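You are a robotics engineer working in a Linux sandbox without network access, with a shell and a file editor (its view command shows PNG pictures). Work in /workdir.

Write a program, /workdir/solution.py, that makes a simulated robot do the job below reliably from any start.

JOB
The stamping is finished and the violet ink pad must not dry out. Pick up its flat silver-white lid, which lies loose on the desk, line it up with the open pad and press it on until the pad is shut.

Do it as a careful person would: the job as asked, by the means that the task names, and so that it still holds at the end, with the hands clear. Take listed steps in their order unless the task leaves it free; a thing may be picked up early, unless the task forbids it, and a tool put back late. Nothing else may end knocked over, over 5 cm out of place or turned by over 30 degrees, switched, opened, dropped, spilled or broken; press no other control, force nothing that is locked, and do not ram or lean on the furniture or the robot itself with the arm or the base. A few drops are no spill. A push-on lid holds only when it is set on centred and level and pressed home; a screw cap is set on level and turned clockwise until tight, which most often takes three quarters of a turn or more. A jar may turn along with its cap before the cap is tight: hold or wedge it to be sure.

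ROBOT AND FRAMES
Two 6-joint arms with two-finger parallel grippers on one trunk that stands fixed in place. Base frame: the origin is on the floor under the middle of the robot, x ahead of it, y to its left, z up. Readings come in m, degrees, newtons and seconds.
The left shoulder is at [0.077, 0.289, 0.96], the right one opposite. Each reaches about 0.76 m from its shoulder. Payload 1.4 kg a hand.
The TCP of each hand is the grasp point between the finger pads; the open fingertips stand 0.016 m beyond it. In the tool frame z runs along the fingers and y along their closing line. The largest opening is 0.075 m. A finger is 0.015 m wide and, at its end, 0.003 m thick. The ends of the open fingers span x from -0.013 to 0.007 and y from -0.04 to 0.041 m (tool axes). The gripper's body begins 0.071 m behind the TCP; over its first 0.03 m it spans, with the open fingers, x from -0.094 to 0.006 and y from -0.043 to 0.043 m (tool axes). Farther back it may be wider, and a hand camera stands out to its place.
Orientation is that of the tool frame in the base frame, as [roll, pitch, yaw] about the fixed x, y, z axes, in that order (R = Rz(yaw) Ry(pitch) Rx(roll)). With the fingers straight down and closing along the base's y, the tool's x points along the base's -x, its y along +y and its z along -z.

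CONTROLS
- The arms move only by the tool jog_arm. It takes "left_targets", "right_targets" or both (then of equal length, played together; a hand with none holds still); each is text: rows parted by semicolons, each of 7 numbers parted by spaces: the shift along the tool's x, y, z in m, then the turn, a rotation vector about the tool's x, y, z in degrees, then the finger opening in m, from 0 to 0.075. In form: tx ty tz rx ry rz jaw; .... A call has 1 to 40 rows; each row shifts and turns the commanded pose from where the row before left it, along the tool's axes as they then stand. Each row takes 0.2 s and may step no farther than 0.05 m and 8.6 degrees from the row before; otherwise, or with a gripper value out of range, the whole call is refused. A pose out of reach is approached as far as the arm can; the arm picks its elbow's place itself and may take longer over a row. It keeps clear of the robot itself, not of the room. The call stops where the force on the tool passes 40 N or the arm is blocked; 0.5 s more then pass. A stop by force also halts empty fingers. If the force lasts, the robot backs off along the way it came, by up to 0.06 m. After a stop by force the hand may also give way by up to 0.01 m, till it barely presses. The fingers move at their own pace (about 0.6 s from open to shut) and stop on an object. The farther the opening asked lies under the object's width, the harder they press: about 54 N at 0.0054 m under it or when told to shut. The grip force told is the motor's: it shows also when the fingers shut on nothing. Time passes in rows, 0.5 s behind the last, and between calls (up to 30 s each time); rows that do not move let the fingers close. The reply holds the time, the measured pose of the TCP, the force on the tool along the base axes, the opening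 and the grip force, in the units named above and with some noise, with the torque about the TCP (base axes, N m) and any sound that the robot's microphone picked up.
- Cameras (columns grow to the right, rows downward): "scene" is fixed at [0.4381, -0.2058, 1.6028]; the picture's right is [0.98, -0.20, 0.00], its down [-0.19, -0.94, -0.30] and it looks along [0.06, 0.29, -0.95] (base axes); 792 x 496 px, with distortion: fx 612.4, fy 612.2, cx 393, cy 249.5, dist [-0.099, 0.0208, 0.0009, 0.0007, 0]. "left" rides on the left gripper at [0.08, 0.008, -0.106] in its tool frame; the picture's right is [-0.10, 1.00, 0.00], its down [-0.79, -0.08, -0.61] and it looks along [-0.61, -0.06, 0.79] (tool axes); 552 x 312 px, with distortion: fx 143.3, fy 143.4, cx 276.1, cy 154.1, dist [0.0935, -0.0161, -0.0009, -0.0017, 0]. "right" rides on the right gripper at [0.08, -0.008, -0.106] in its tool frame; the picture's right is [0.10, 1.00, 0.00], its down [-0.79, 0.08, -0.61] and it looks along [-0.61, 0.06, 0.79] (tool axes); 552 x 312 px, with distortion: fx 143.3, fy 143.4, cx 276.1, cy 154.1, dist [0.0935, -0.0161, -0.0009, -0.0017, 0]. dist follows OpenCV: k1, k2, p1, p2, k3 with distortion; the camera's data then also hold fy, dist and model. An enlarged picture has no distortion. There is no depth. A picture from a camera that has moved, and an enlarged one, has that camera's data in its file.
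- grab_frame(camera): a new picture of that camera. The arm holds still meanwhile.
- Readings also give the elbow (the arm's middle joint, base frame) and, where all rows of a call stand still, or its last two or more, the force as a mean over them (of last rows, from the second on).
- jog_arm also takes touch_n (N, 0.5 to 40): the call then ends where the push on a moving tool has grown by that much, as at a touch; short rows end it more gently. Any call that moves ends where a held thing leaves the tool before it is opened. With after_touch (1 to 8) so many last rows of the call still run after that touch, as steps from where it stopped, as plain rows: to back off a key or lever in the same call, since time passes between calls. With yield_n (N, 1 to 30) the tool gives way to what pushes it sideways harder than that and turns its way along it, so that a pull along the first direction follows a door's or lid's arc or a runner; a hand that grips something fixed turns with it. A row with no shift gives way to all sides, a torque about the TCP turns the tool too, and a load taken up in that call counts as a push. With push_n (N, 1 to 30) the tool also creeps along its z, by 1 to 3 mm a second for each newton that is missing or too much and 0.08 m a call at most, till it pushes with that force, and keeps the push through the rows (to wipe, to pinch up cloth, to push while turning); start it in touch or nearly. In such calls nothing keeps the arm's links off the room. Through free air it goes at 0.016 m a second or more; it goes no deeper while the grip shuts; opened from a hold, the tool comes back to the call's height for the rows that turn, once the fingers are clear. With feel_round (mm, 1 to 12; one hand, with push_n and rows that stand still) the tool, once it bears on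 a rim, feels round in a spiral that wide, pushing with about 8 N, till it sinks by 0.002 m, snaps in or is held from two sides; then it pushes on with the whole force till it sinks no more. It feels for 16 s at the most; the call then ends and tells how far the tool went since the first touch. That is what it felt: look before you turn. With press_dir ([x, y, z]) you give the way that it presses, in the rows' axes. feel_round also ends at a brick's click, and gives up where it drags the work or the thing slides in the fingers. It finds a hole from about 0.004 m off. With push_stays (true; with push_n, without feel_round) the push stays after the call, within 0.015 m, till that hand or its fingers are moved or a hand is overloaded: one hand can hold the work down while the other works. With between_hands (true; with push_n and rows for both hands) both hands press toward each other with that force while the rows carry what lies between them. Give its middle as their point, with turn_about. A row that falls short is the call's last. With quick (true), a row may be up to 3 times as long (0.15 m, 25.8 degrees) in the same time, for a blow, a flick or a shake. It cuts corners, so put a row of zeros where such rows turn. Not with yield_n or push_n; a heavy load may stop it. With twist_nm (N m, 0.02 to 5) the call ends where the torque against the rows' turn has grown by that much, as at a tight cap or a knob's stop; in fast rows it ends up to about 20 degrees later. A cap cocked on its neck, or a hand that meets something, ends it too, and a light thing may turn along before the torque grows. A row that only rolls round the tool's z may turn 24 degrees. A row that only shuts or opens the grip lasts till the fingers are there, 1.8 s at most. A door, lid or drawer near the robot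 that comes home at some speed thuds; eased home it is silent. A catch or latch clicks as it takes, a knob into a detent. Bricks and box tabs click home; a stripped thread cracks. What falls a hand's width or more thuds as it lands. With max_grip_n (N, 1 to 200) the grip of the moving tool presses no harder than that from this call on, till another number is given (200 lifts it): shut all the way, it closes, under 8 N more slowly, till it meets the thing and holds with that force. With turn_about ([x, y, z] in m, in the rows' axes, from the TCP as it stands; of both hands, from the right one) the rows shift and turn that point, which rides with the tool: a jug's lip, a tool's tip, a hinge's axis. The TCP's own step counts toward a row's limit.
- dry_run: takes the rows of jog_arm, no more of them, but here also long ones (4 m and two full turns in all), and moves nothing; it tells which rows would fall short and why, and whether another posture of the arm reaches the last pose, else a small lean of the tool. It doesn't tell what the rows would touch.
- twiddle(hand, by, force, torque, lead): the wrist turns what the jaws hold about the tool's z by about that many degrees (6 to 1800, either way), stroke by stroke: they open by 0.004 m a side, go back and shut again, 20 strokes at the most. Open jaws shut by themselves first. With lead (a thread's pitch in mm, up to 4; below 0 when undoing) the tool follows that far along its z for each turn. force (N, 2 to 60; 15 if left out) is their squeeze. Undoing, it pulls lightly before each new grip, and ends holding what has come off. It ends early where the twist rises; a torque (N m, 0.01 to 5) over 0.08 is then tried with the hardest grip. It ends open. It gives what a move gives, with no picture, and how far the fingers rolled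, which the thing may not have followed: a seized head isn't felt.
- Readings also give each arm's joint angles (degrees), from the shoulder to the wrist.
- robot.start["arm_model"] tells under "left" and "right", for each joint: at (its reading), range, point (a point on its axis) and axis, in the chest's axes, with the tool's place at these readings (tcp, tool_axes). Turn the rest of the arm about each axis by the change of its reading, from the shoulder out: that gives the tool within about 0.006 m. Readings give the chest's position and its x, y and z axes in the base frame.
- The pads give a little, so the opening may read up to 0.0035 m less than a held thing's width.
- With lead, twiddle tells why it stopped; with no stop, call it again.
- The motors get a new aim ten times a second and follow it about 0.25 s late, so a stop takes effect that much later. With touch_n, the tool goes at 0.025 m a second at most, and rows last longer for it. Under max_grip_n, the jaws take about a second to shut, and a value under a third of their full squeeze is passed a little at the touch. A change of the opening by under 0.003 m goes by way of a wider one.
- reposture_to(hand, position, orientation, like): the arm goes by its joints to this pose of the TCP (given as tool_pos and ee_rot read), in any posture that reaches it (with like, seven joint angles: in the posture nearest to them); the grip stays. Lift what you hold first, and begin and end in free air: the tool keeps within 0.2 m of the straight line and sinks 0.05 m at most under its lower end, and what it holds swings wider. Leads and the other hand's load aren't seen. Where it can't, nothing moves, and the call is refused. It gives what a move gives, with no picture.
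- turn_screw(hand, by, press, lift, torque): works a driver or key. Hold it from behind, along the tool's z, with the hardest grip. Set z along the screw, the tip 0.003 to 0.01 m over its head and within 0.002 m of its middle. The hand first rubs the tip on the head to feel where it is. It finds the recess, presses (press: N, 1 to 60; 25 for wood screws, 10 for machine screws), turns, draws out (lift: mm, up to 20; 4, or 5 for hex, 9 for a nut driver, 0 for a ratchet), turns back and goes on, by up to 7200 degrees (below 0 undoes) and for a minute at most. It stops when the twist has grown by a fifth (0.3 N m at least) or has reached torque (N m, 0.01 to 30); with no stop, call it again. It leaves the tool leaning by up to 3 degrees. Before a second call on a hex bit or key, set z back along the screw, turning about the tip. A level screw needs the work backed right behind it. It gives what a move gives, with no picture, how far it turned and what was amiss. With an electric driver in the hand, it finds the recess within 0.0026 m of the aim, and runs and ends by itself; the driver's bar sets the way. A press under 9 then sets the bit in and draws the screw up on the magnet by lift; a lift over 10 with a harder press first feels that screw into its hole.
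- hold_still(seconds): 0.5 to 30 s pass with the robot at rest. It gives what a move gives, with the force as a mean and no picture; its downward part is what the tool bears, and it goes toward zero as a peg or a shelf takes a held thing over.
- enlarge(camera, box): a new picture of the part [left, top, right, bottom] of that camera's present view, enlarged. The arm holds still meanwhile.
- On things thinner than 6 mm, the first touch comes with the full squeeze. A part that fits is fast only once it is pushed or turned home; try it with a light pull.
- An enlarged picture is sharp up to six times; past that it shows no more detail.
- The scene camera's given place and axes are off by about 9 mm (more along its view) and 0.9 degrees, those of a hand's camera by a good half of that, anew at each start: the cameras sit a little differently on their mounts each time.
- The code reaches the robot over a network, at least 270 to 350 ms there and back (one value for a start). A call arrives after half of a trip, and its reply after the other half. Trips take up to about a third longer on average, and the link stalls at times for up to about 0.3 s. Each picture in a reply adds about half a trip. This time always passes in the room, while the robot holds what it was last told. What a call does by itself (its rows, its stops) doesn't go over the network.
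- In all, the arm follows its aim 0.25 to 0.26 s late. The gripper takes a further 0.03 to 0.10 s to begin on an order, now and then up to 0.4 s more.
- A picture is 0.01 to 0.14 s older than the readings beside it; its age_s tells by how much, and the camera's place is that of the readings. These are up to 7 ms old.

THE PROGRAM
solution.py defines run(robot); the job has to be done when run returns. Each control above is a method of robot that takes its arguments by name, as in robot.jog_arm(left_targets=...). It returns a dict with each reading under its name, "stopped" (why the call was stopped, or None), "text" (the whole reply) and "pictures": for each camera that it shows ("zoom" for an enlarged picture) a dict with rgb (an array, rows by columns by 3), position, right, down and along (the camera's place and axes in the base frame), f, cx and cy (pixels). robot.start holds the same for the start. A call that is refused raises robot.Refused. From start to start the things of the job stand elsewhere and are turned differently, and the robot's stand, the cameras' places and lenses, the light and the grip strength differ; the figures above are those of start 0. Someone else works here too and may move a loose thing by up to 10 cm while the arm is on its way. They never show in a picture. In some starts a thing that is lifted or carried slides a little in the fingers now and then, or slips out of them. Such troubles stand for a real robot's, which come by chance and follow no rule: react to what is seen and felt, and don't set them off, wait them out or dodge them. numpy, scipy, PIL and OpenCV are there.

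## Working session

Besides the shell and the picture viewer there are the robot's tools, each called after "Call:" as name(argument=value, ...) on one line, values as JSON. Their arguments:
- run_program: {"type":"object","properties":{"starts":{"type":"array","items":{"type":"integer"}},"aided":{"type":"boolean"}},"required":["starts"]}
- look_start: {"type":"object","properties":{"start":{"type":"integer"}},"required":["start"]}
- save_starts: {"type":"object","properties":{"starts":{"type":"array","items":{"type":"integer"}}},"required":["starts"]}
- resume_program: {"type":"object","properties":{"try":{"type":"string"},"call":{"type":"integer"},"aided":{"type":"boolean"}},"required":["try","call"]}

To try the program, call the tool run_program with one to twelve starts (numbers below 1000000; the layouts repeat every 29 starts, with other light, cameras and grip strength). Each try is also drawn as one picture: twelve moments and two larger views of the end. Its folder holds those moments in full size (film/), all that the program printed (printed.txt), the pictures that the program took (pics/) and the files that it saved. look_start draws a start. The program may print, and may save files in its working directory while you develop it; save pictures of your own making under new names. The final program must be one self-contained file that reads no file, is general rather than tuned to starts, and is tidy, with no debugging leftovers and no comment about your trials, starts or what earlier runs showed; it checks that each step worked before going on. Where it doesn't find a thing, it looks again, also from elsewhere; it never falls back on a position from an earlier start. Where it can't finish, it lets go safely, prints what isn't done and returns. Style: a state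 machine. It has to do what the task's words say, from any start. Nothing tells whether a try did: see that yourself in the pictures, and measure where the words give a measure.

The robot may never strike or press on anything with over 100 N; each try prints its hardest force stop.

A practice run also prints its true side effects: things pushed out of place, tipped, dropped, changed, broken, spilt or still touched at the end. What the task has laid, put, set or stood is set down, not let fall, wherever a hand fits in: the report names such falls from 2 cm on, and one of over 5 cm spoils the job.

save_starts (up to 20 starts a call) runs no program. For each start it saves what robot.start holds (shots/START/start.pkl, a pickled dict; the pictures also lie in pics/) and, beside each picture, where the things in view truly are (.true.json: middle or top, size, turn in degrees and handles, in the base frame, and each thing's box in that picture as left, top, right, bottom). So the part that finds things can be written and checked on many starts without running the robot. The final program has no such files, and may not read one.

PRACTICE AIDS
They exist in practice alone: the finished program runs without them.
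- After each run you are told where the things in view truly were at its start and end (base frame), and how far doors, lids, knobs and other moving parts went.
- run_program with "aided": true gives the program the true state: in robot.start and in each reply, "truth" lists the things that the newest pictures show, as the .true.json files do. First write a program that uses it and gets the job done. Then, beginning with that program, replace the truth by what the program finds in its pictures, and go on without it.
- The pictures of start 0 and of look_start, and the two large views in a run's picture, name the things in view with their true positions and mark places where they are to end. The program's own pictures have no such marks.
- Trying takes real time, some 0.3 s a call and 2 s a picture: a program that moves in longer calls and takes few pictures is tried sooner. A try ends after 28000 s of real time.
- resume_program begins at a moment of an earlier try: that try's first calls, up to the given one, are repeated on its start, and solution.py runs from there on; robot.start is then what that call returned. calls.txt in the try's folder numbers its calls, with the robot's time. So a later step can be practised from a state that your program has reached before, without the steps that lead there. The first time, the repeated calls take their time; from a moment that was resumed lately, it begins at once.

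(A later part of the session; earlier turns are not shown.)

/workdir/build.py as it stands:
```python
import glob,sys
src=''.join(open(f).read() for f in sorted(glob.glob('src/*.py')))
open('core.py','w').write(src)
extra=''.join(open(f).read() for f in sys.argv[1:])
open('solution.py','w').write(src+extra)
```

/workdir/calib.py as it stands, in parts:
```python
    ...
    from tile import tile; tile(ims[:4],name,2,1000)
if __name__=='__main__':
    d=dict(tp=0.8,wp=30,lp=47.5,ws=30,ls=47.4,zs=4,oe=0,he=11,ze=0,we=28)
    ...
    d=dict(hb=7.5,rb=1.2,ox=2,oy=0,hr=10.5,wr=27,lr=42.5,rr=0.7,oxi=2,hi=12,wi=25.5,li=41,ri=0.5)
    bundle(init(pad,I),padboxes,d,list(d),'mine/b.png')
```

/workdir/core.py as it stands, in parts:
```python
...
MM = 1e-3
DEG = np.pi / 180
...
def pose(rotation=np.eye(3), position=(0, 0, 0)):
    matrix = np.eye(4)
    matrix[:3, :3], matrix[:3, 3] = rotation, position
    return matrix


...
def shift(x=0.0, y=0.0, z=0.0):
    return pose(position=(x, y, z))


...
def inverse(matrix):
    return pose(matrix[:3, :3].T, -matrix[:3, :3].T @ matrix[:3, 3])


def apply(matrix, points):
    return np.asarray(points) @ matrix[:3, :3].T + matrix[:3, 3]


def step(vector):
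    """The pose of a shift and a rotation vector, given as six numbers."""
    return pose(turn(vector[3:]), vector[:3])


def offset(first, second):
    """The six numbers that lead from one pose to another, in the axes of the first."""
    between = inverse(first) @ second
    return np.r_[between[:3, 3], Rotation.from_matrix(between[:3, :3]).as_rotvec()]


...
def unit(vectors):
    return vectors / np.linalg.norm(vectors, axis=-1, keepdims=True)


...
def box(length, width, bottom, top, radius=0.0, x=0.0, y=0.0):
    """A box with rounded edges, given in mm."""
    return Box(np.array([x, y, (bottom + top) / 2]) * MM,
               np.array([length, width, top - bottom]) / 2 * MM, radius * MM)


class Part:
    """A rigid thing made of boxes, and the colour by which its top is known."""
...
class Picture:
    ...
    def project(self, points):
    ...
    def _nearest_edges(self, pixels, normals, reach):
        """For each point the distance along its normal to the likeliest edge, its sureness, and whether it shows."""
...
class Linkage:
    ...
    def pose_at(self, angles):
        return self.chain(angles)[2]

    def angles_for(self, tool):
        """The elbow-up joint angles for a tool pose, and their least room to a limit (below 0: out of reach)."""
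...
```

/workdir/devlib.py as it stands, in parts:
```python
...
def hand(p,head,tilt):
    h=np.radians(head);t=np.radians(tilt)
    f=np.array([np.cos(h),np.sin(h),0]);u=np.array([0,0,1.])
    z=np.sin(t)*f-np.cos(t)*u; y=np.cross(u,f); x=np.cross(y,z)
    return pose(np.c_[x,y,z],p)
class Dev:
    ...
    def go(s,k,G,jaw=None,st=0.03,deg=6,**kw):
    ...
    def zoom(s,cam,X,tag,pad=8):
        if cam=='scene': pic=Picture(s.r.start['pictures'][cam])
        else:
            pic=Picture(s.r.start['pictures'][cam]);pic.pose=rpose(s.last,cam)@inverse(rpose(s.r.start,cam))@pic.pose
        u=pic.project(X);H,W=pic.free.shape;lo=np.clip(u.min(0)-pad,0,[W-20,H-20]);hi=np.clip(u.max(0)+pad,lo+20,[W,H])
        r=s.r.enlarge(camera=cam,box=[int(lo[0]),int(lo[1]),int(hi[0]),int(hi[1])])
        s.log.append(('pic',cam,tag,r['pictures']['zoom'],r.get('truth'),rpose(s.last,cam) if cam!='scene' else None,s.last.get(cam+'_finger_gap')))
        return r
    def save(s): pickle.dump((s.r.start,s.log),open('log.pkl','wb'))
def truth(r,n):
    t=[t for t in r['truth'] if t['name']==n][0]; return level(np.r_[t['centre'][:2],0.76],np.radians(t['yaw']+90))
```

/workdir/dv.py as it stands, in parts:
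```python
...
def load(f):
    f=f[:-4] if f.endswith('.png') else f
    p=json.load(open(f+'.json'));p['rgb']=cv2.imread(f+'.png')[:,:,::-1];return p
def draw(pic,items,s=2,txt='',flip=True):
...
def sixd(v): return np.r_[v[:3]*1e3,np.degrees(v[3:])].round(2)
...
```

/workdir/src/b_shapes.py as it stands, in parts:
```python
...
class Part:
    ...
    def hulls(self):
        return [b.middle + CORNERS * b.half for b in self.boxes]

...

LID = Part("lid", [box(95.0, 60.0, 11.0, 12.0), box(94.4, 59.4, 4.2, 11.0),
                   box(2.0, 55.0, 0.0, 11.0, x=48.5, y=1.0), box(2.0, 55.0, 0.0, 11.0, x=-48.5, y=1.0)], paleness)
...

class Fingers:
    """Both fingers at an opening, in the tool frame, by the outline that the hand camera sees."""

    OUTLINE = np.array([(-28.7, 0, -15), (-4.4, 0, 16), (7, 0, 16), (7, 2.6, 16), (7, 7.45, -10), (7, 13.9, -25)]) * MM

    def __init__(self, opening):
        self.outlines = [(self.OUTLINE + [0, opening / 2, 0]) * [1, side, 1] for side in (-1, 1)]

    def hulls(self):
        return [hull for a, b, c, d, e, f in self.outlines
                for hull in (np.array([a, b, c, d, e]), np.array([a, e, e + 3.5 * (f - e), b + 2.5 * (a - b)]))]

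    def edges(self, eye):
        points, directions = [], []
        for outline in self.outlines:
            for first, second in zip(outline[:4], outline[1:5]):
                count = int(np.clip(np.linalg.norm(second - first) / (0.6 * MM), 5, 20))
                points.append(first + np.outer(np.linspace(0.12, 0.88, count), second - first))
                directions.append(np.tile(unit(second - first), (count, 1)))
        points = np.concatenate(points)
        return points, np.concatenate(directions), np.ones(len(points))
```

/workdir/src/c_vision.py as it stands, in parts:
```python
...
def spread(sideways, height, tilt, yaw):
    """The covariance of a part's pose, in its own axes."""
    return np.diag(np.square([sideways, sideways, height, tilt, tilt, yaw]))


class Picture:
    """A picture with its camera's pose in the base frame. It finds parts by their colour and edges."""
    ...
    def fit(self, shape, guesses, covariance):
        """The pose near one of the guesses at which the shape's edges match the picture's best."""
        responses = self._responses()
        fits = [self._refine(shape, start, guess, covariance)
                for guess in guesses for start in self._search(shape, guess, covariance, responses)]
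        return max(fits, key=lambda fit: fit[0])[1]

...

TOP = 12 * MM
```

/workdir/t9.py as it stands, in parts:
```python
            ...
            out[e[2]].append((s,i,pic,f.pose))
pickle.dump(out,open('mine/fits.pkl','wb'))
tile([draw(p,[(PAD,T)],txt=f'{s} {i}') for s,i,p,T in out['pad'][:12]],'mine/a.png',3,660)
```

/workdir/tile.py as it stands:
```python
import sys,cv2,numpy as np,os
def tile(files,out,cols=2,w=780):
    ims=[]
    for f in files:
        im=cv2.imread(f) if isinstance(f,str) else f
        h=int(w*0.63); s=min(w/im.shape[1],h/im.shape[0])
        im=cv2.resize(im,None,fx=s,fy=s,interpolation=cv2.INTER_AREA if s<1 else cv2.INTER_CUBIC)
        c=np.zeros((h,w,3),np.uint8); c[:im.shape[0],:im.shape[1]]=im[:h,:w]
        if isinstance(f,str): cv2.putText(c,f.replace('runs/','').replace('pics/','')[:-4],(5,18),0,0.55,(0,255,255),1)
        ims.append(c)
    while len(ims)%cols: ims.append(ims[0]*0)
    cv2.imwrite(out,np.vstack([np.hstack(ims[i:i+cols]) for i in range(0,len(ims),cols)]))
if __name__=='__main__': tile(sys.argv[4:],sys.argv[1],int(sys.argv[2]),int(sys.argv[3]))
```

View /workdir/mine/a.png

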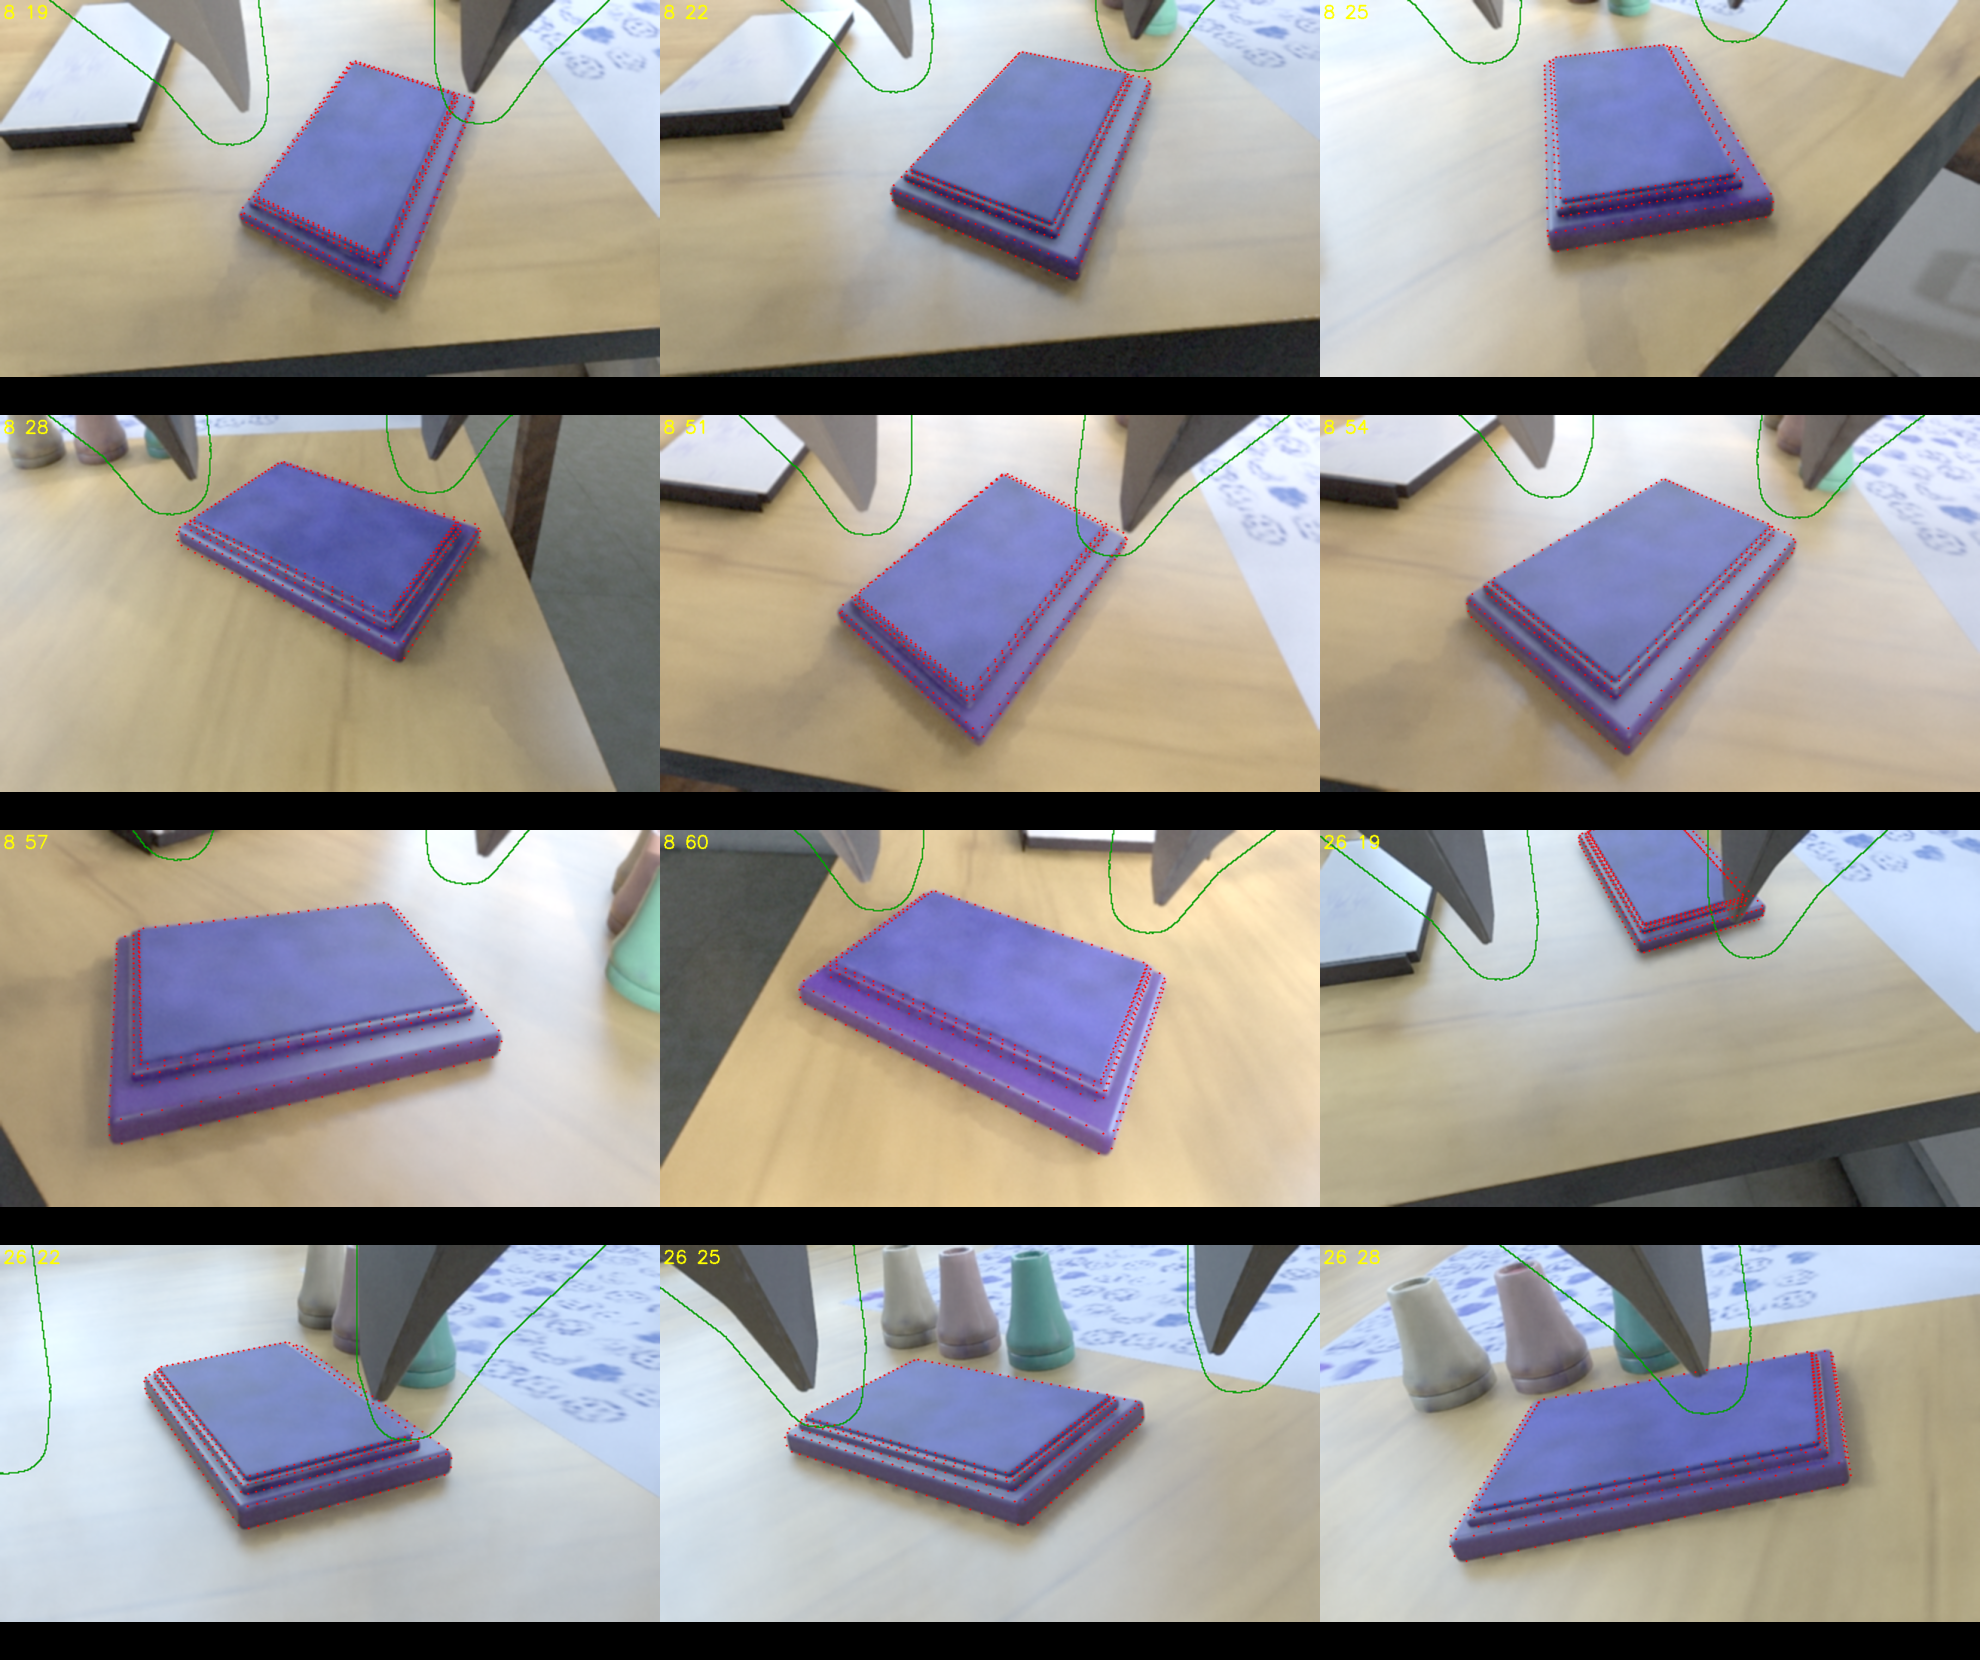

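```bash
cd /workdir && cat > bundle.py <<'E'
from dv import *
def samples(boxes,eye,n=24):
    P=[];D=[];ok=[];W=[];ids=[]
    for bi,own in enumerate(boxes):
        for axis in range(3):
            for a in (-1,1):
                for b in (-1,1):
                    side=np.roll([0,a,b],axis);along=np.eye(3)[axis]
                    reach=max(own.half[axis]-own.radius-0.8*MM,0.1*MM);count=n if axis<2 else (5 if own.half[2]>2.6*MM else 0)
                    pts=own.middle+side*(own.half-own.radius)+np.outer(np.linspace(-reach,reach,count),along)
                    faces=((eye-pts)*side>0).sum(1)
                    g=np.cross(along,eye-pts);g*=np.sign(g@side)[:,None]
                    pts=pts+own.radius*unit(np.where((faces==2)[:,None],side,g))
                    shown=faces==1 if axis==2 else faces>0
                    for o in boxes:
                        if o is not own:
                            half=o.half-0.3*o.radius+0.02*MM
                            hits=(o.middle+np.array([-half,half])-pts[:,None])/(eye-pts)[:,None]
                            en,le=hits.min(1).max(1),hits.max(1).min(1);shown&=(en>le)|(le<0)
                    P.append(pts);D.append(np.tile(along,(count,1)));ok.append(shown);W.append(np.where((faces==2)&(own.radius>0),0.4,1.));ids+=[(bi,axis,*side,f) for f in faces]
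    return np.vstack(P),np.vstack(D),np.concatenate(ok),np.concatenate(W),np.array(ids)
def bundle(V,mk,d,free,reaches=(3,2,2,1.5,1.5,1,1)):
    for R in reaches:
        rows=[];res=[];wt=[];ID=[];SC=[]
        n=len(V);m=len(free)
        for i,(pic,T) in enumerate(V):
            eye=apply(inverse(T),pic.pose[:3,3]);P,D,ok,W,ids=samples(mk(d),eye)
            u=pic.project(apply(T,P));t=unit(pic.project(apply(T,P+1e-4*D))-u);nn=t[:,::-1]*[-1,1]
            # outward normals
            out=pic.project(apply(T,P+1e-4*ids[:,2:5]))-u
            dist,sure,shown=pic._nearest_edges(u,nn,R)
            J=np.zeros((len(P),6*n+m))
            for k in range(6): J[:,6*i+k]=((pic.project(apply(T@step(1e-5*np.eye(6)[k]),P))-u)*nn).sum(1)/1e-5
            for k,name in enumerate(free):
                dd=dict(d);dd[name]+=0.002
                P2=samples(mk(dd),eye)[0];J[:,6*n+k]=np.clip(((pic.project(apply(T,P2))-u)*nn).sum(1)/0.002,-10,10)
            k=ok&shown;rows.append(J[k]);res.append(dist[k]);wt.append((sure*W)[k]);ID.append(ids[k]);SC.append(np.sign(nn[k,1]))
        J=np.vstack(rows);r=np.concatenate(res);w=np.concatenate(wt);x=np.zeros(J.shape[1])
        for _ in range(6):
            e=r-J@x;tw=w/(1+(e/(0.6*R))**2)**2
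            x=np.linalg.solve((J.T*tw)@J+np.diag([1]*6*n+[1.0]*m),(J.T*tw)@r)
        for i in range(n): V[i][1]=V[i][1]@step(x[6*i:6*i+6])
        for k,name in enumerate(free): d[name]+=x[6*n+k]
        print(R,round(float(np.median(abs(e))),3),round(float((w*np.exp(-.5*(e/.9)**2)).sum()),1),{k:round(float(v),2) for k,v in d.items()})
    return np.vstack(ID),e*np.concatenate(SC),w
def padb(d): return [box(d['L'],d['W'],d['z0'],d['hb'],d['rb'],y=d['oy']),box(d['Lr'],d['Wr'],d['hb']-d['under'],d['hr'],d['rr']),box(d['Li'],d['Wi'],d['hr']-d['under'],d['hi'],d['ri'],y=d['oi'])]
def lidb(d): return [box(d['Lp'],d['Wp'],d['zp'],12),box(d['Ls'],d['Ws'],d['zs'],d['zp']),box(d['te'],d['We'],d['z0'],d['he'],x=49.5-d['te']/2,y=d['oe']),box(d['te'],d['We'],d['z0'],d['he'],x=-49.5+d['te']/2,y=d['oe'])]
def report(ids,e,w):
    keys={}
    for i,a,b in zip(ids,e,w): keys.setdefault((int(i[0]),int(i[1]),int(i[4]),int(i[5])),[]).append((a,b))
    for k in sorted(keys):
        v=np.array(keys[k]);print('box,axis,zside,faces',k,len(v),'median(down-image)',np.median(v[:,0]).round(2),'mad',np.median(abs(v[:,0])).round(2),'sure',v[:,1].mean().round(2))
if __name__=='__main__':
    F=pickle.load(open('mine/fits.pkl','rb'))
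    V=[[p,T] for s,i,p,T in F['pad'] if (s,i) not in [(26,48),(39,25)]]
    d=dict(L=95,W=64,z0=0,hb=7.5,rb=1.5,oy=2,Lr=85.4,Wr=54.4,hr=10.5,rr=.8,Li=82.6,Wi=51.6,hi=12,ri=.6,oi=0,under=1.0)
    report(*bundle(V,padb,d,['hb','rb','oy','Lr','Wr','hr','Li','Wi','hi'],(3,3,2,2,2,1.5,1.5,1,1)))
    P=Part('p',padb(d),None)
    tile([draw(p,[(P,T)],s=3) for p,T in [V[i] for i in (1,2,6,7)]],'mine/a.png',2,1000)
    V=[[p,T] for s,i,p,T in F['lid']]
    d=dict(Lp=95,Wp=60,zp=11,Ls=94.4,Ws=59.4,zs=4.2,te=2,We=55,z0=0,he=11,oe=1)
    report(*bundle(V,lidb,d,['Lp','Ls','zs','We','z0','he','oe','zp']))
    P=Part('p',lidb(d),None)
    tile([draw(p,[(P,T)],s=3) for p,T in [V[i] for i in (1,2,5,6)]],'mine/b.png',2,1000)
E
python3 bundle.py
```

```text
3 0.416 2779.9 {'L': 95.0, 'W': 64.0, 'z0': 0.0, 'hb': 7.11, 'rb': 1.42, 'oy': 2.16, 'Lr': 85.44, 'Wr': 53.87, 'hr': 10.44, 'rr': 0.8, 'Li': 82.9, 'Wi': 50.98, 'hi': 12.08, 'ri': 0.6, 'oi': 0.0, 'under': 1.0}
3 0.397 2789.1 {'L': 95.0, 'W': 64.0, 'z0': 0.0, 'hb': 7.04, 'rb': 1.34, 'oy': 2.23, 'Lr': 85.45, 'Wr': 53.79, 'hr': 10.37, 'rr': 0.8, 'Li': 82.93, 'Wi': 50.79, 'hi': 12.12, 'ri': 0.6, 'oi': 0.0, 'under': 1.0}
2 0.359 2849.0 {'L': 95.0, 'W': 64.0, 'z0': 0.0, 'hb': 7.09, 'rb': 1.36, 'oy': 2.3, 'Lr': 85.38, 'Wr': 53.73, 'hr': 10.38, 'rr': 0.8, 'Li': 82.86, 'Wi': 50.54, 'hi': 12.09, 'ri': 0.6, 'oi': 0.0, 'under': 1.0}
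2 0.312 2913.2 {'L': 95.0, 'W': 64.0, 'z0': 0.0, 'hb': 7.24, 'rb': 1.59, 'oy': 2.39, 'Lr': 85.35, 'Wr': 53.69, 'hr': 10.48, 'rr': 0.8, 'Li': 82.73, 'Wi': 50.24, 'hi': 12.14, 'ri': 0.6, 'oi': 0.0, 'under': 1.0}
2 0.296 3008.9 {'L': 95.0, 'W': 64.0, 'z0': 0.0, 'hb': 7.33, 'rb': 1.73, 'oy': 2.45, 'Lr': 85.24, 'Wr': 53.67, 'hr': 10.52, 'rr': 0.8, 'Li': 82.6, 'Wi': 50.12, 'hi': 12.18, 'ri': 0.6, 'oi': 0.0, 'under': 1.0}
1.5 0.267 3096.6 {'L': 95.0, 'W': 64.0, 'z0': 0.0, 'hb': 7.46, 'rb': 1.93, 'oy': 2.46, 'Lr': 85.08, 'Wr': 53.57, 'hr': 10.58, 'rr': 0.8, 'Li': 82.44, 'Wi': 50.02, 'hi': 12.25, 'ri': 0.6, 'oi': 0.0, 'under': 1.0}
1.5 0.264 3140.9 {'L': 95.0, 'W': 64.0, 'z0': 0.0, 'hb': 7.54, 'rb': 2.04, 'oy': 2.46, 'Lr': 84.97, 'Wr': 53.5, 'hr': 10.62, 'rr': 0.8, 'Li': 82.35, 'Wi': 49.98, 'hi': 12.28, 'ri': 0.6, 'oi': 0.0, 'under': 1.0}
1 0.25 3142.1 {'L': 95.0, 'W': 64.0, 'z0': 0.0, 'hb': 7.61, 'rb': 2.08, 'oy': 2.46, 'Lr': 84.83, 'Wr': 53.47, 'hr': 10.59, 'rr': 0.8, 'Li': 82.32, 'Wi': 49.97, 'hi': 12.28, 'ri': 0.6, 'oi': 0.0, 'under': 1.0}
1 0.251 3157.9 {'L': 95.0, 'W': 64.0, 'z0': 0.0, 'hb': 7.61, 'rb': 2.08, 'oy': 2.46, 'Lr': 84.83, 'Wr': 53.44, 'hr': 10.6, 'rr': 0.8, 'Li': 82.32, 'Wi': 49.96, 'hi': 12.28, 'ri': 0.6, 'oi': 0.0, 'under': 1.0}
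box,axis,zside,faces (0, 0, -1, 1) 353 median(down-image) 0.0 mad 0.24 sure 0.96
box,axis,zside,faces (0, 0, 1, 1) 338 median(down-image) -0.0 mad 0.04 sure 0.97
box,axis,zside,faces (0, 0, 1, 2) 350 median(down-image) 0.23 mad 0.69 sure 0.36
box,axis,zside,faces (0, 1, -1, 1) 397 median(down-image) -0.0 mad 0.06 sure 0.92
box,axis,zside,faces (0, 1, 1, 1) 198 median(down-image) -0.01 mad 0.22 sure 0.92
box,axis,zside,faces (0, 1, 1, 2) 396 median(down-image) -0.16 mad 0.79 sure 0.28
box,axis,zside,faces (0, 2, 0, 1) 175 median(down-image) 0.02 mad 0.06 sure 0.93
box,axis,zside,faces (1, 0, -1, 1) 184 median(down-image) 0.02 mad 0.4 sure 0.92
box,axis,zside,faces (1, 0, 1, 1) 320 median(down-image) 0.01 mad 0.27 sure 0.86
box,axis,zside,faces (1, 0, 1, 2) 346 median(down-image) -0.02 mad 0.28 sure 0.37
box,axis,zside,faces (1, 1, -1, 1) 168 median(down-image) -0.01 mad 0.67 sure 0.69
box,axis,zside,faces (1, 1, 1, 1) 63 median(down-image) 0.22 mad 0.54 sure 0.65
box,axis,zside,faces (1, 1, 1, 2) 395 median(down-image) 0.17 mad 0.41 sure 0.34
box,axis,zside,faces (2, 0, 1, 1) 513 median(down-image) 0.0 mad 0.23 sure 0.87
box,axis,zside,faces (2, 0, 1, 2) 342 median(down-image) -0.01 mad 0.26 sure 0.37
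box,axis,zside,faces (2, 1, 1, 1) 427 median(down-image) 0.01 mad 0.03 sure 0.97
box,axis,zside,faces (2, 1, 1, 2) 418 median(down-image) 0.23 mad 0.48 sure 0.35
3 0.287 4338.8 {'Lp': 95.21, 'Wp': 60.0, 'zp': 11.86, 'Ls': 94.41, 'Ws': 59.4, 'zs': 4.44, 'te': 2.0, 'We': 54.22, 'z0': 0.23, 'he': 11.37, 'oe': 1.06}
2 0.231 5110.9 {'Lp': 95.25, 'Wp': 60.0, 'zp': 11.95, 'Ls': 94.47, 'Ws': 59.4, 'zs': 4.53, 'te': 2.0, 'We': 53.99, 'z0': 0.21, 'he': 11.56, 'oe': 1.07}
2 0.239 5182.9 {'Lp': 95.24, 'Wp': 60.0, 'zp': 11.96, 'Ls': 94.45, 'Ws': 59.4, 'zs': 4.54, 'te': 2.0, 'We': 53.98, 'z0': 0.21, 'he': 11.57, 'oe': 1.07}
1.5 0.218 5188.1 {'Lp': 95.2, 'Wp': 60.0, 'zp': 11.97, 'Ls': 94.43, 'Ws': 59.4, 'zs': 4.56, 'te': 2.0, 'We': 53.99, 'z0': 0.25, 'he': 11.6, 'oe': 1.06}
1.5 0.239 5199.3 {'Lp': 95.2, 'Wp': 60.0, 'zp': 11.97, 'Ls': 94.43, 'Ws': 59.4, 'zs': 4.56, 'te': 2.0, 'We': 53.99, 'z0': 0.25, 'he': 11.6, 'oe': 1.07}
1 0.193 5186.6 {'Lp': 95.15, 'Wp': 60.0, 'zp': 11.99, 'Ls': 94.4, 'Ws': 59.4, 'zs': 4.58, 'te': 2.0, 'We': 53.96, 'z0': 0.29, 'he': 11.63, 'oe': 1.07}
1 0.213 5205.9 {'Lp': 95.17, 'Wp': 60.0, 'zp': 11.99, 'Ls': 94.4, 'Ws': 59.4, 'zs': 4.59, 'te': 2.0, 'We': 53.95, 'z0': 0.28, 'he': 11.65, 'oe': 1.06}
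box,axis,zside,faces (0, 0, -1, 1) 240 median(down-image) 0.01 mad 0.18 sure 1.0
box,axis,zside,faces (0, 0, 1, 1) 606 median(down-image) -0.02 mad 0.24 sure 0.96
box,axis,zside,faces (0, 0, 1, 2) 240 median(down-image) 0.0 mad 0.23 sure 1.0
box,axis,zside,faces (0, 1, -1, 1) 312 median(down-image) 0.01 mad 0.02 sure 0.99
box,axis,zside,faces (0, 1, 1, 1) 533 median(down-image) 0.25 mad 0.7 sure 0.98
box,axis,zside,faces (0, 1, 1, 2) 312 median(down-image) 0.0 mad 0.02 sure 0.99
box,axis,zside,faces (1, 0, -1, 1) 240 median(down-image) -0.02 mad 0.25 sure 0.9
box,axis,zside,faces (1, 1, -1, 1) 23 median(down-image) 0.03 mad 0.25 sure 0.96
box,axis,zside,faces (1, 2, 0, 1) 159 median(down-image) 0.05 mad 0.52 sure 0.94
box,axis,zside,faces (2, 0, -1, 1) 192 median(down-image) 0.0 mad 0.01 sure 0.99
box,axis,zside,faces (2, 0, 1, 1) 550 median(down-image) -0.01 mad 0.43 sure 0.4
box,axis,zside,faces (2, 0, 1, 2) 240 median(down-image) 0.02 mad 0.5 sure 0.62
box,axis,zside,faces (2, 1, -1, 1) 3 median(down-image) -1.96 mad 1.96 sure 0.0
box,axis,zside,faces (2, 1, 1, 1) 416 median(down-image) -0.01 mad 0.03 sure 0.98
box,axis,zside,faces (2, 2, 0, 1) 24 median(down-image) -0.34 mad 0.34 sure 0.94
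box,axis,zside,faces (3, 0, -1, 1) 240 median(down-image) 0.05 mad 0.06 sure 0.99
box,axis,zside,faces (3, 0, 1, 1) 624 median(down-image) -0.01 mad 0.08 sure 0.9
box,axis,zside,faces (3, 0, 1, 2) 240 median(down-image) -0.16 mad 0.26 sure 0.85
box,axis,zside,faces (3, 1, -1, 1) 315 median(down-image) -0.23 mad 0.24 sure 0.98
box,axis,zside,faces (3, 1, 1, 1) 432 median(down-image) 0.31 mad 0.31 sure 0.99
box,axis,zside,faces (3, 1, 1, 2) 312 median(down-image) -0.04 mad 0.18 sure 0.98
box,axis,zside,faces (3, 2, 0, 1) 155 median(down-image) -0.21 mad 0.31 sure 0.93
```

View /workdir/mine/a.png

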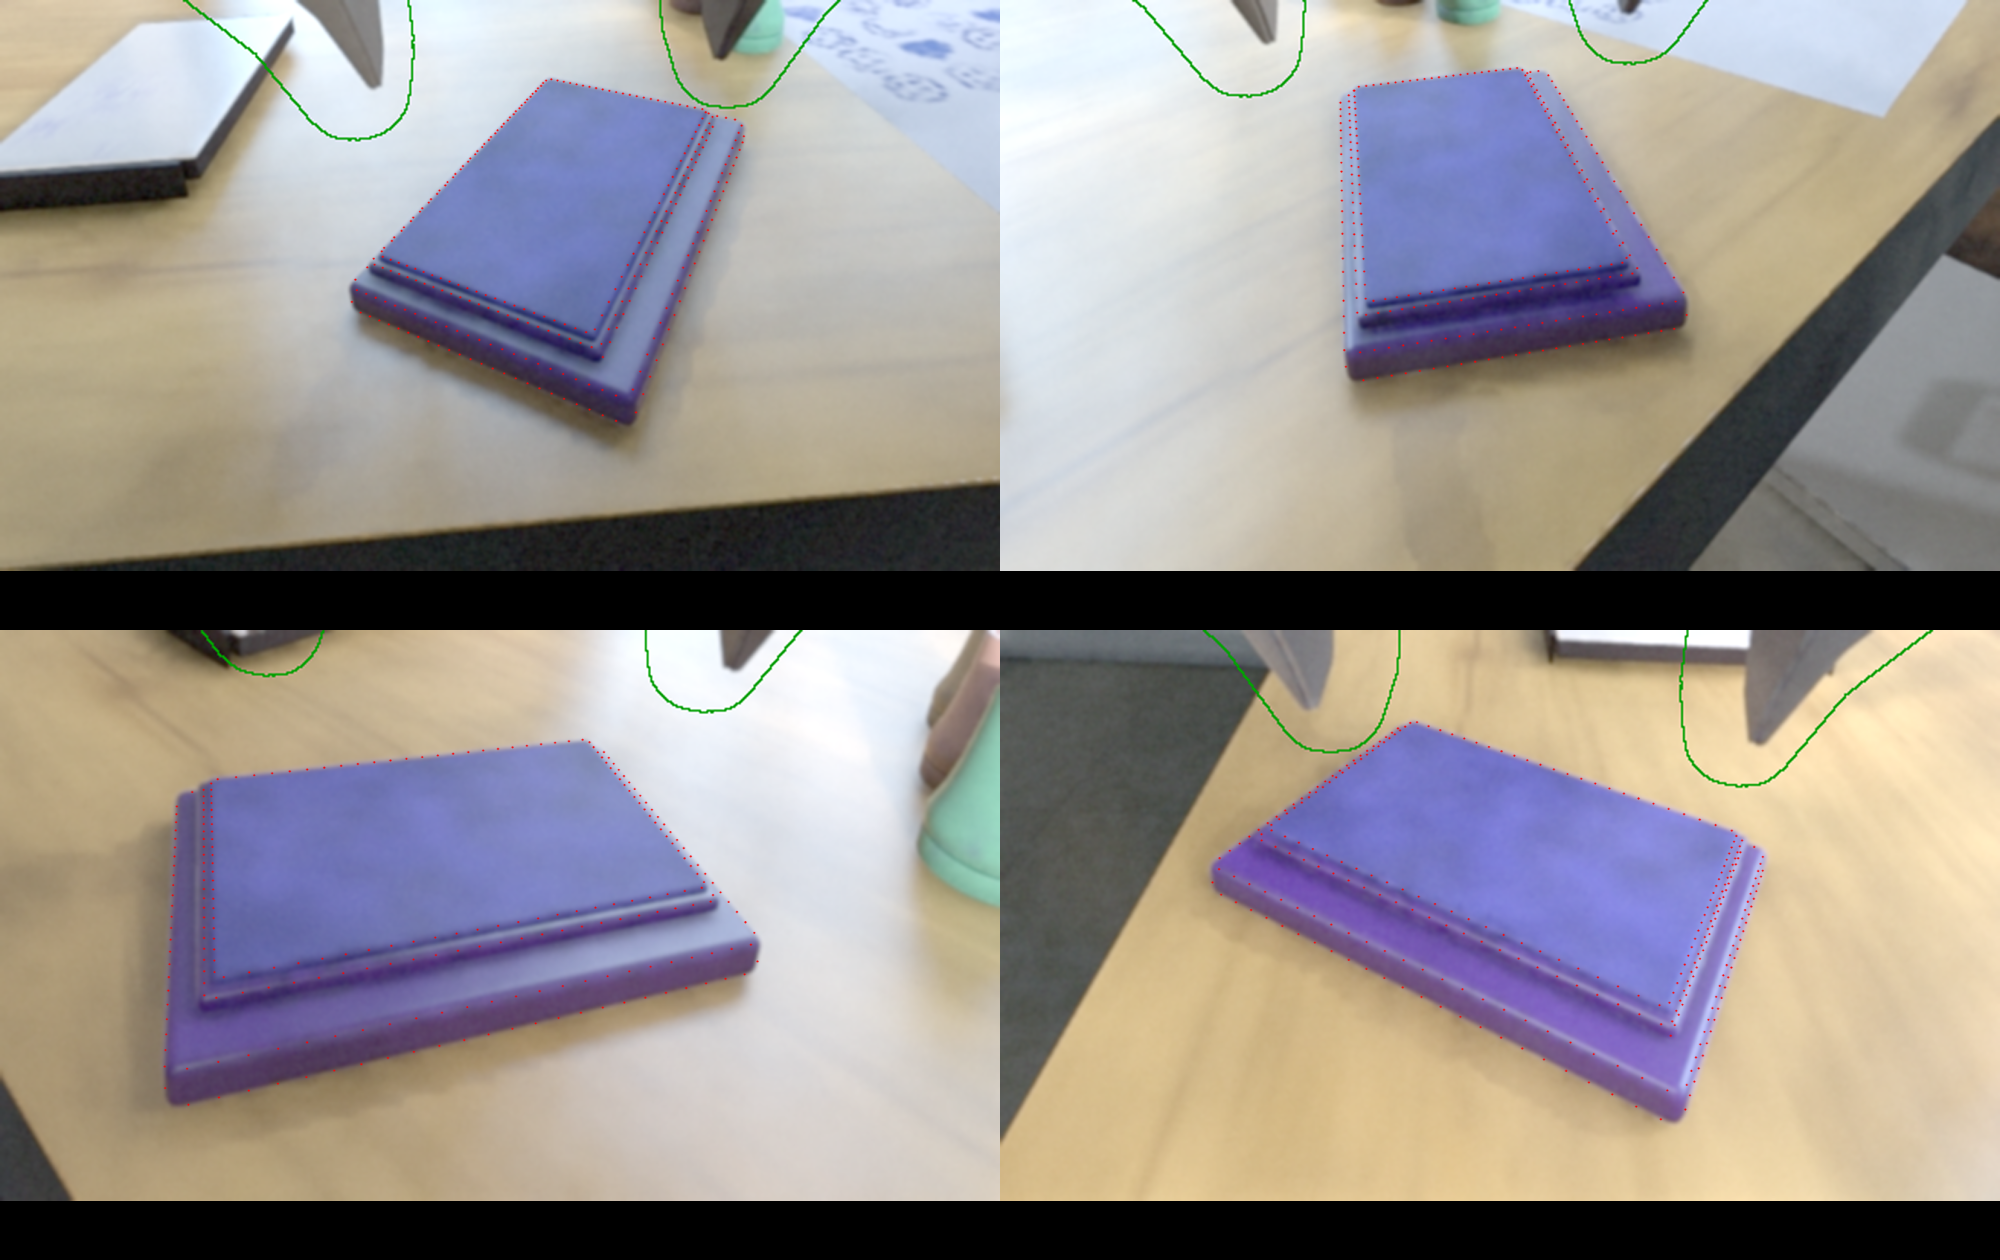

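View /workdir/mine/b.png

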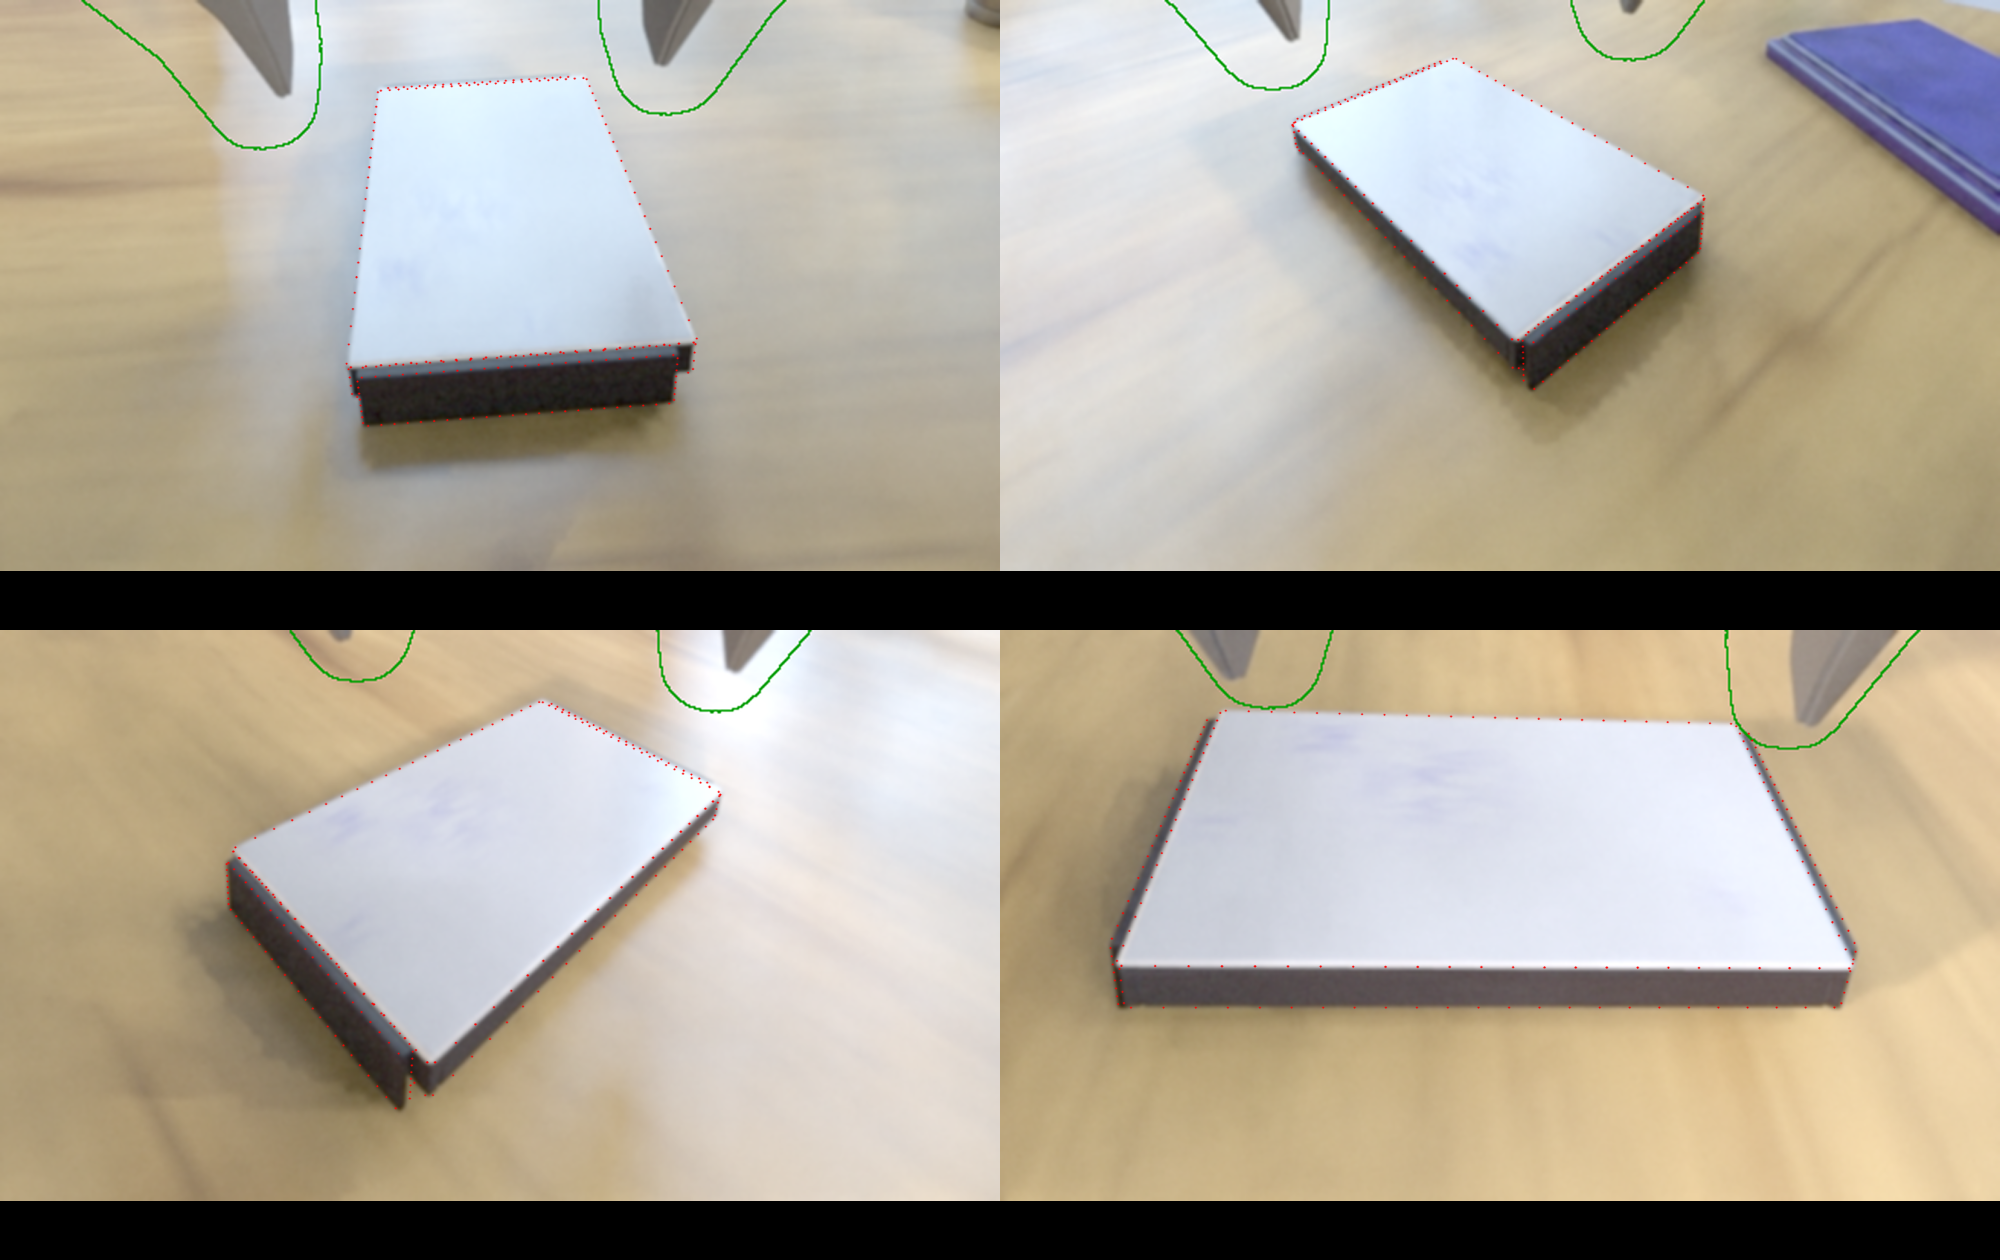

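```bash
cd /workdir && python3 - <<'E'
import re
s=open('src/b_shapes.py').read()
a=s.index('LID = Part');b=s.index('class Fingers')
s=s[:a]+'''TOP = 12 * MM
LID = Part("lid", [box(95.1, 60.0, 11.8, 12.0), box(94.4, 59.4, 4.5, 11.8),
                   box(2.0, 54.0, 0.2, 11.6, x=48.5, y=1.0), box(2.0, 54.0, 0.2, 11.6, x=-48.5, y=1.0)], paleness)
PAD = Part("pad", [box(95.0, 64.0, 0.0, 7.6, 2.1, y=2.0), box(84.8, 53.4, 6.6, 10.6, 0.8, y=-0.45),
                   box(82.3, 50.0, 9.6, 12.3, 0.6, y=-0.45)], violetness)


'''+s[b:]
open('src/b_shapes.py','w').write(s)
s=open('src/c_vision.py').read()
s=s[:s.index('\n\nTOP = 12')]
open('src/c_vision.py','w').write(s)
E
tail -5 src/c_vision.py; python3 build.py; cat > t10.py <<'E'
from dv import *
ims=[]
for s in (8,26,39):
    start,log=pickle.load(open(f'runs/006_start{s}/log.pkl','rb'))
    for i,e in enumerate(log):
        if e[0]=='pic' and e[2]=='fingers':
            pic=Picture(e[3]);sh=Fingers(e[6]);T=e[5]
            f=pic.fit(sh,[T],spread(0.004,0.004,0.5*DEG,0.5*DEG))
            print(s,i,e[1],e[6],sixd(offset(T,f.pose)),round(f.support,2),int(f.count))
            if e[6]>0.05: ims.append(draw(pic,[(sh,f.pose)],txt=f'{s} {i}'))
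tile(ims,'mine/a.png',3,660)
E
python3 t10.py
cat > probe.py <<'E'
def run(robot):
    D=Dev(robot)
    D.go('right',hand([0.19,-0.28,0.98],5,0))
    r=robot.grab_frame(camera='scene');T=truth(r,'lid of the violet ink pad')
    k='left';G=hand(T[:3,3]+[-0.005,0,0.06],0,22);D.go(k,G);L=D.L[k];q0=L.angles_for(G)[0]
    up=L.angles_for(shift(0,0,0.02)@G)[0]-q0;print(up/DEG)
    X=apply(T,np.concatenate(LID.hulls()))
    def path(qs):
        P=[D.cmd[k]]+[L.pose_at(q) for q in qs]
        rows=[' '.join('%.6f'%v for v in [*(offset(a,b)*[1,1,1,1/DEG,1/DEG,1/DEG]),0.075]) for a,b in zip(P,P[1:])]
        r=robot.jog_arm(left_targets=';'.join(rows));D.cmd[k]=P[-1];D.last=r
        D.log.append(('go',k,P[-1],{a:b for a,b in r.items() if a!='pictures'}))
    d=up+np.array([1.2,0,0,0,1.5,1.2])*DEG
    for n in (1,3,8):
        for i in range(6):
            path([q0+d,q0+d]+[q0+d*(1-(j+1)/n) for j in range(n)]);D.zoom(k,X,'n%d'%n,pad=14)
    for i in range(6):
        path([q0+d*0.6*(-0.7)**j for j in range(9)]+[q0]);D.zoom(k,X,'wobble',pad=14)
    for i in range(4):
        path([q0]);D.zoom(k,X,'still',pad=14)
    D.save()
E
python3 build.py devlib.py probe.py
```

```text
        matched = weights @ (sure * np.exp(-0.5 * (misses / 0.9) ** 2))
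        total = weights @ shown
        strayed = offset(guess, place)
        return (matched - 0.3 * total - 0.3 * strayed @ prior @ strayed,
                Fit(place, matched / max(total, 1.0), total))
8 32 left 0.075 [-6.26 -1.72  9.5  -0.11  0.11  0.09] 0.9 128
8 35 left 0.06 [-6.24 -1.66  9.39 -0.05  0.09  0.06] 0.9 128
8 38 left 0.03 [-5.93 -1.32  8.83 -0.07  0.07  0.09] 0.9 128
8 64 right 0.075 [ 6.26 -1.34 -8.9   0.15  0.19 -0.18] 0.81 128
8 67 right 0.06 [ 6.39 -1.49 -8.87  0.14  0.12 -0.16] 0.83 128
8 70 right 0.03 [ 6.21 -1.44 -8.77  0.06  0.15 -0.12] 0.83 128
26 32 left 0.075 [-3.19  4.57  2.57  0.05  0.13 -0.16] 0.87 128
26 35 left 0.06 [-3.36  4.78  2.    0.03  0.09 -0.14] 0.87 128
26 38 left 0.03 [-3.27  4.75  1.79 -0.06  0.06 -0.16] 0.86 128
26 52 right 0.075 [-2.74 -0.2   5.01 -0.17  0.03  0.13] 0.89 128
26 55 right 0.06 [-2.67 -0.17  4.9  -0.16  0.07  0.11] 0.89 128
26 58 right 0.03 [-2.51 -0.18  4.59 -0.23  0.08  0.07] 0.9 128
39 29 left 0.075 [-2.14 -1.37 -3.81  0.01  0.   -0.08] 0.87 128
39 32 left 0.06 [-2.   -1.41 -3.79 -0.    0.01 -0.09] 0.87 128
39 35 left 0.03 [-2.29 -1.47 -4.05 -0.06  0.03 -0.06] 0.86 128
39 58 right 0.075 [-0.04 -7.48 -1.26 -0.31  0.05  0.35] 0.87 128
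39 61 right 0.06 [-0.13 -7.43 -1.57 -0.34  0.05  0.26] 0.86 128
39 64 right 0.03 [-0.25 -7.28 -1.55 -0.23  0.05  0.1 ] 0.84 128
```

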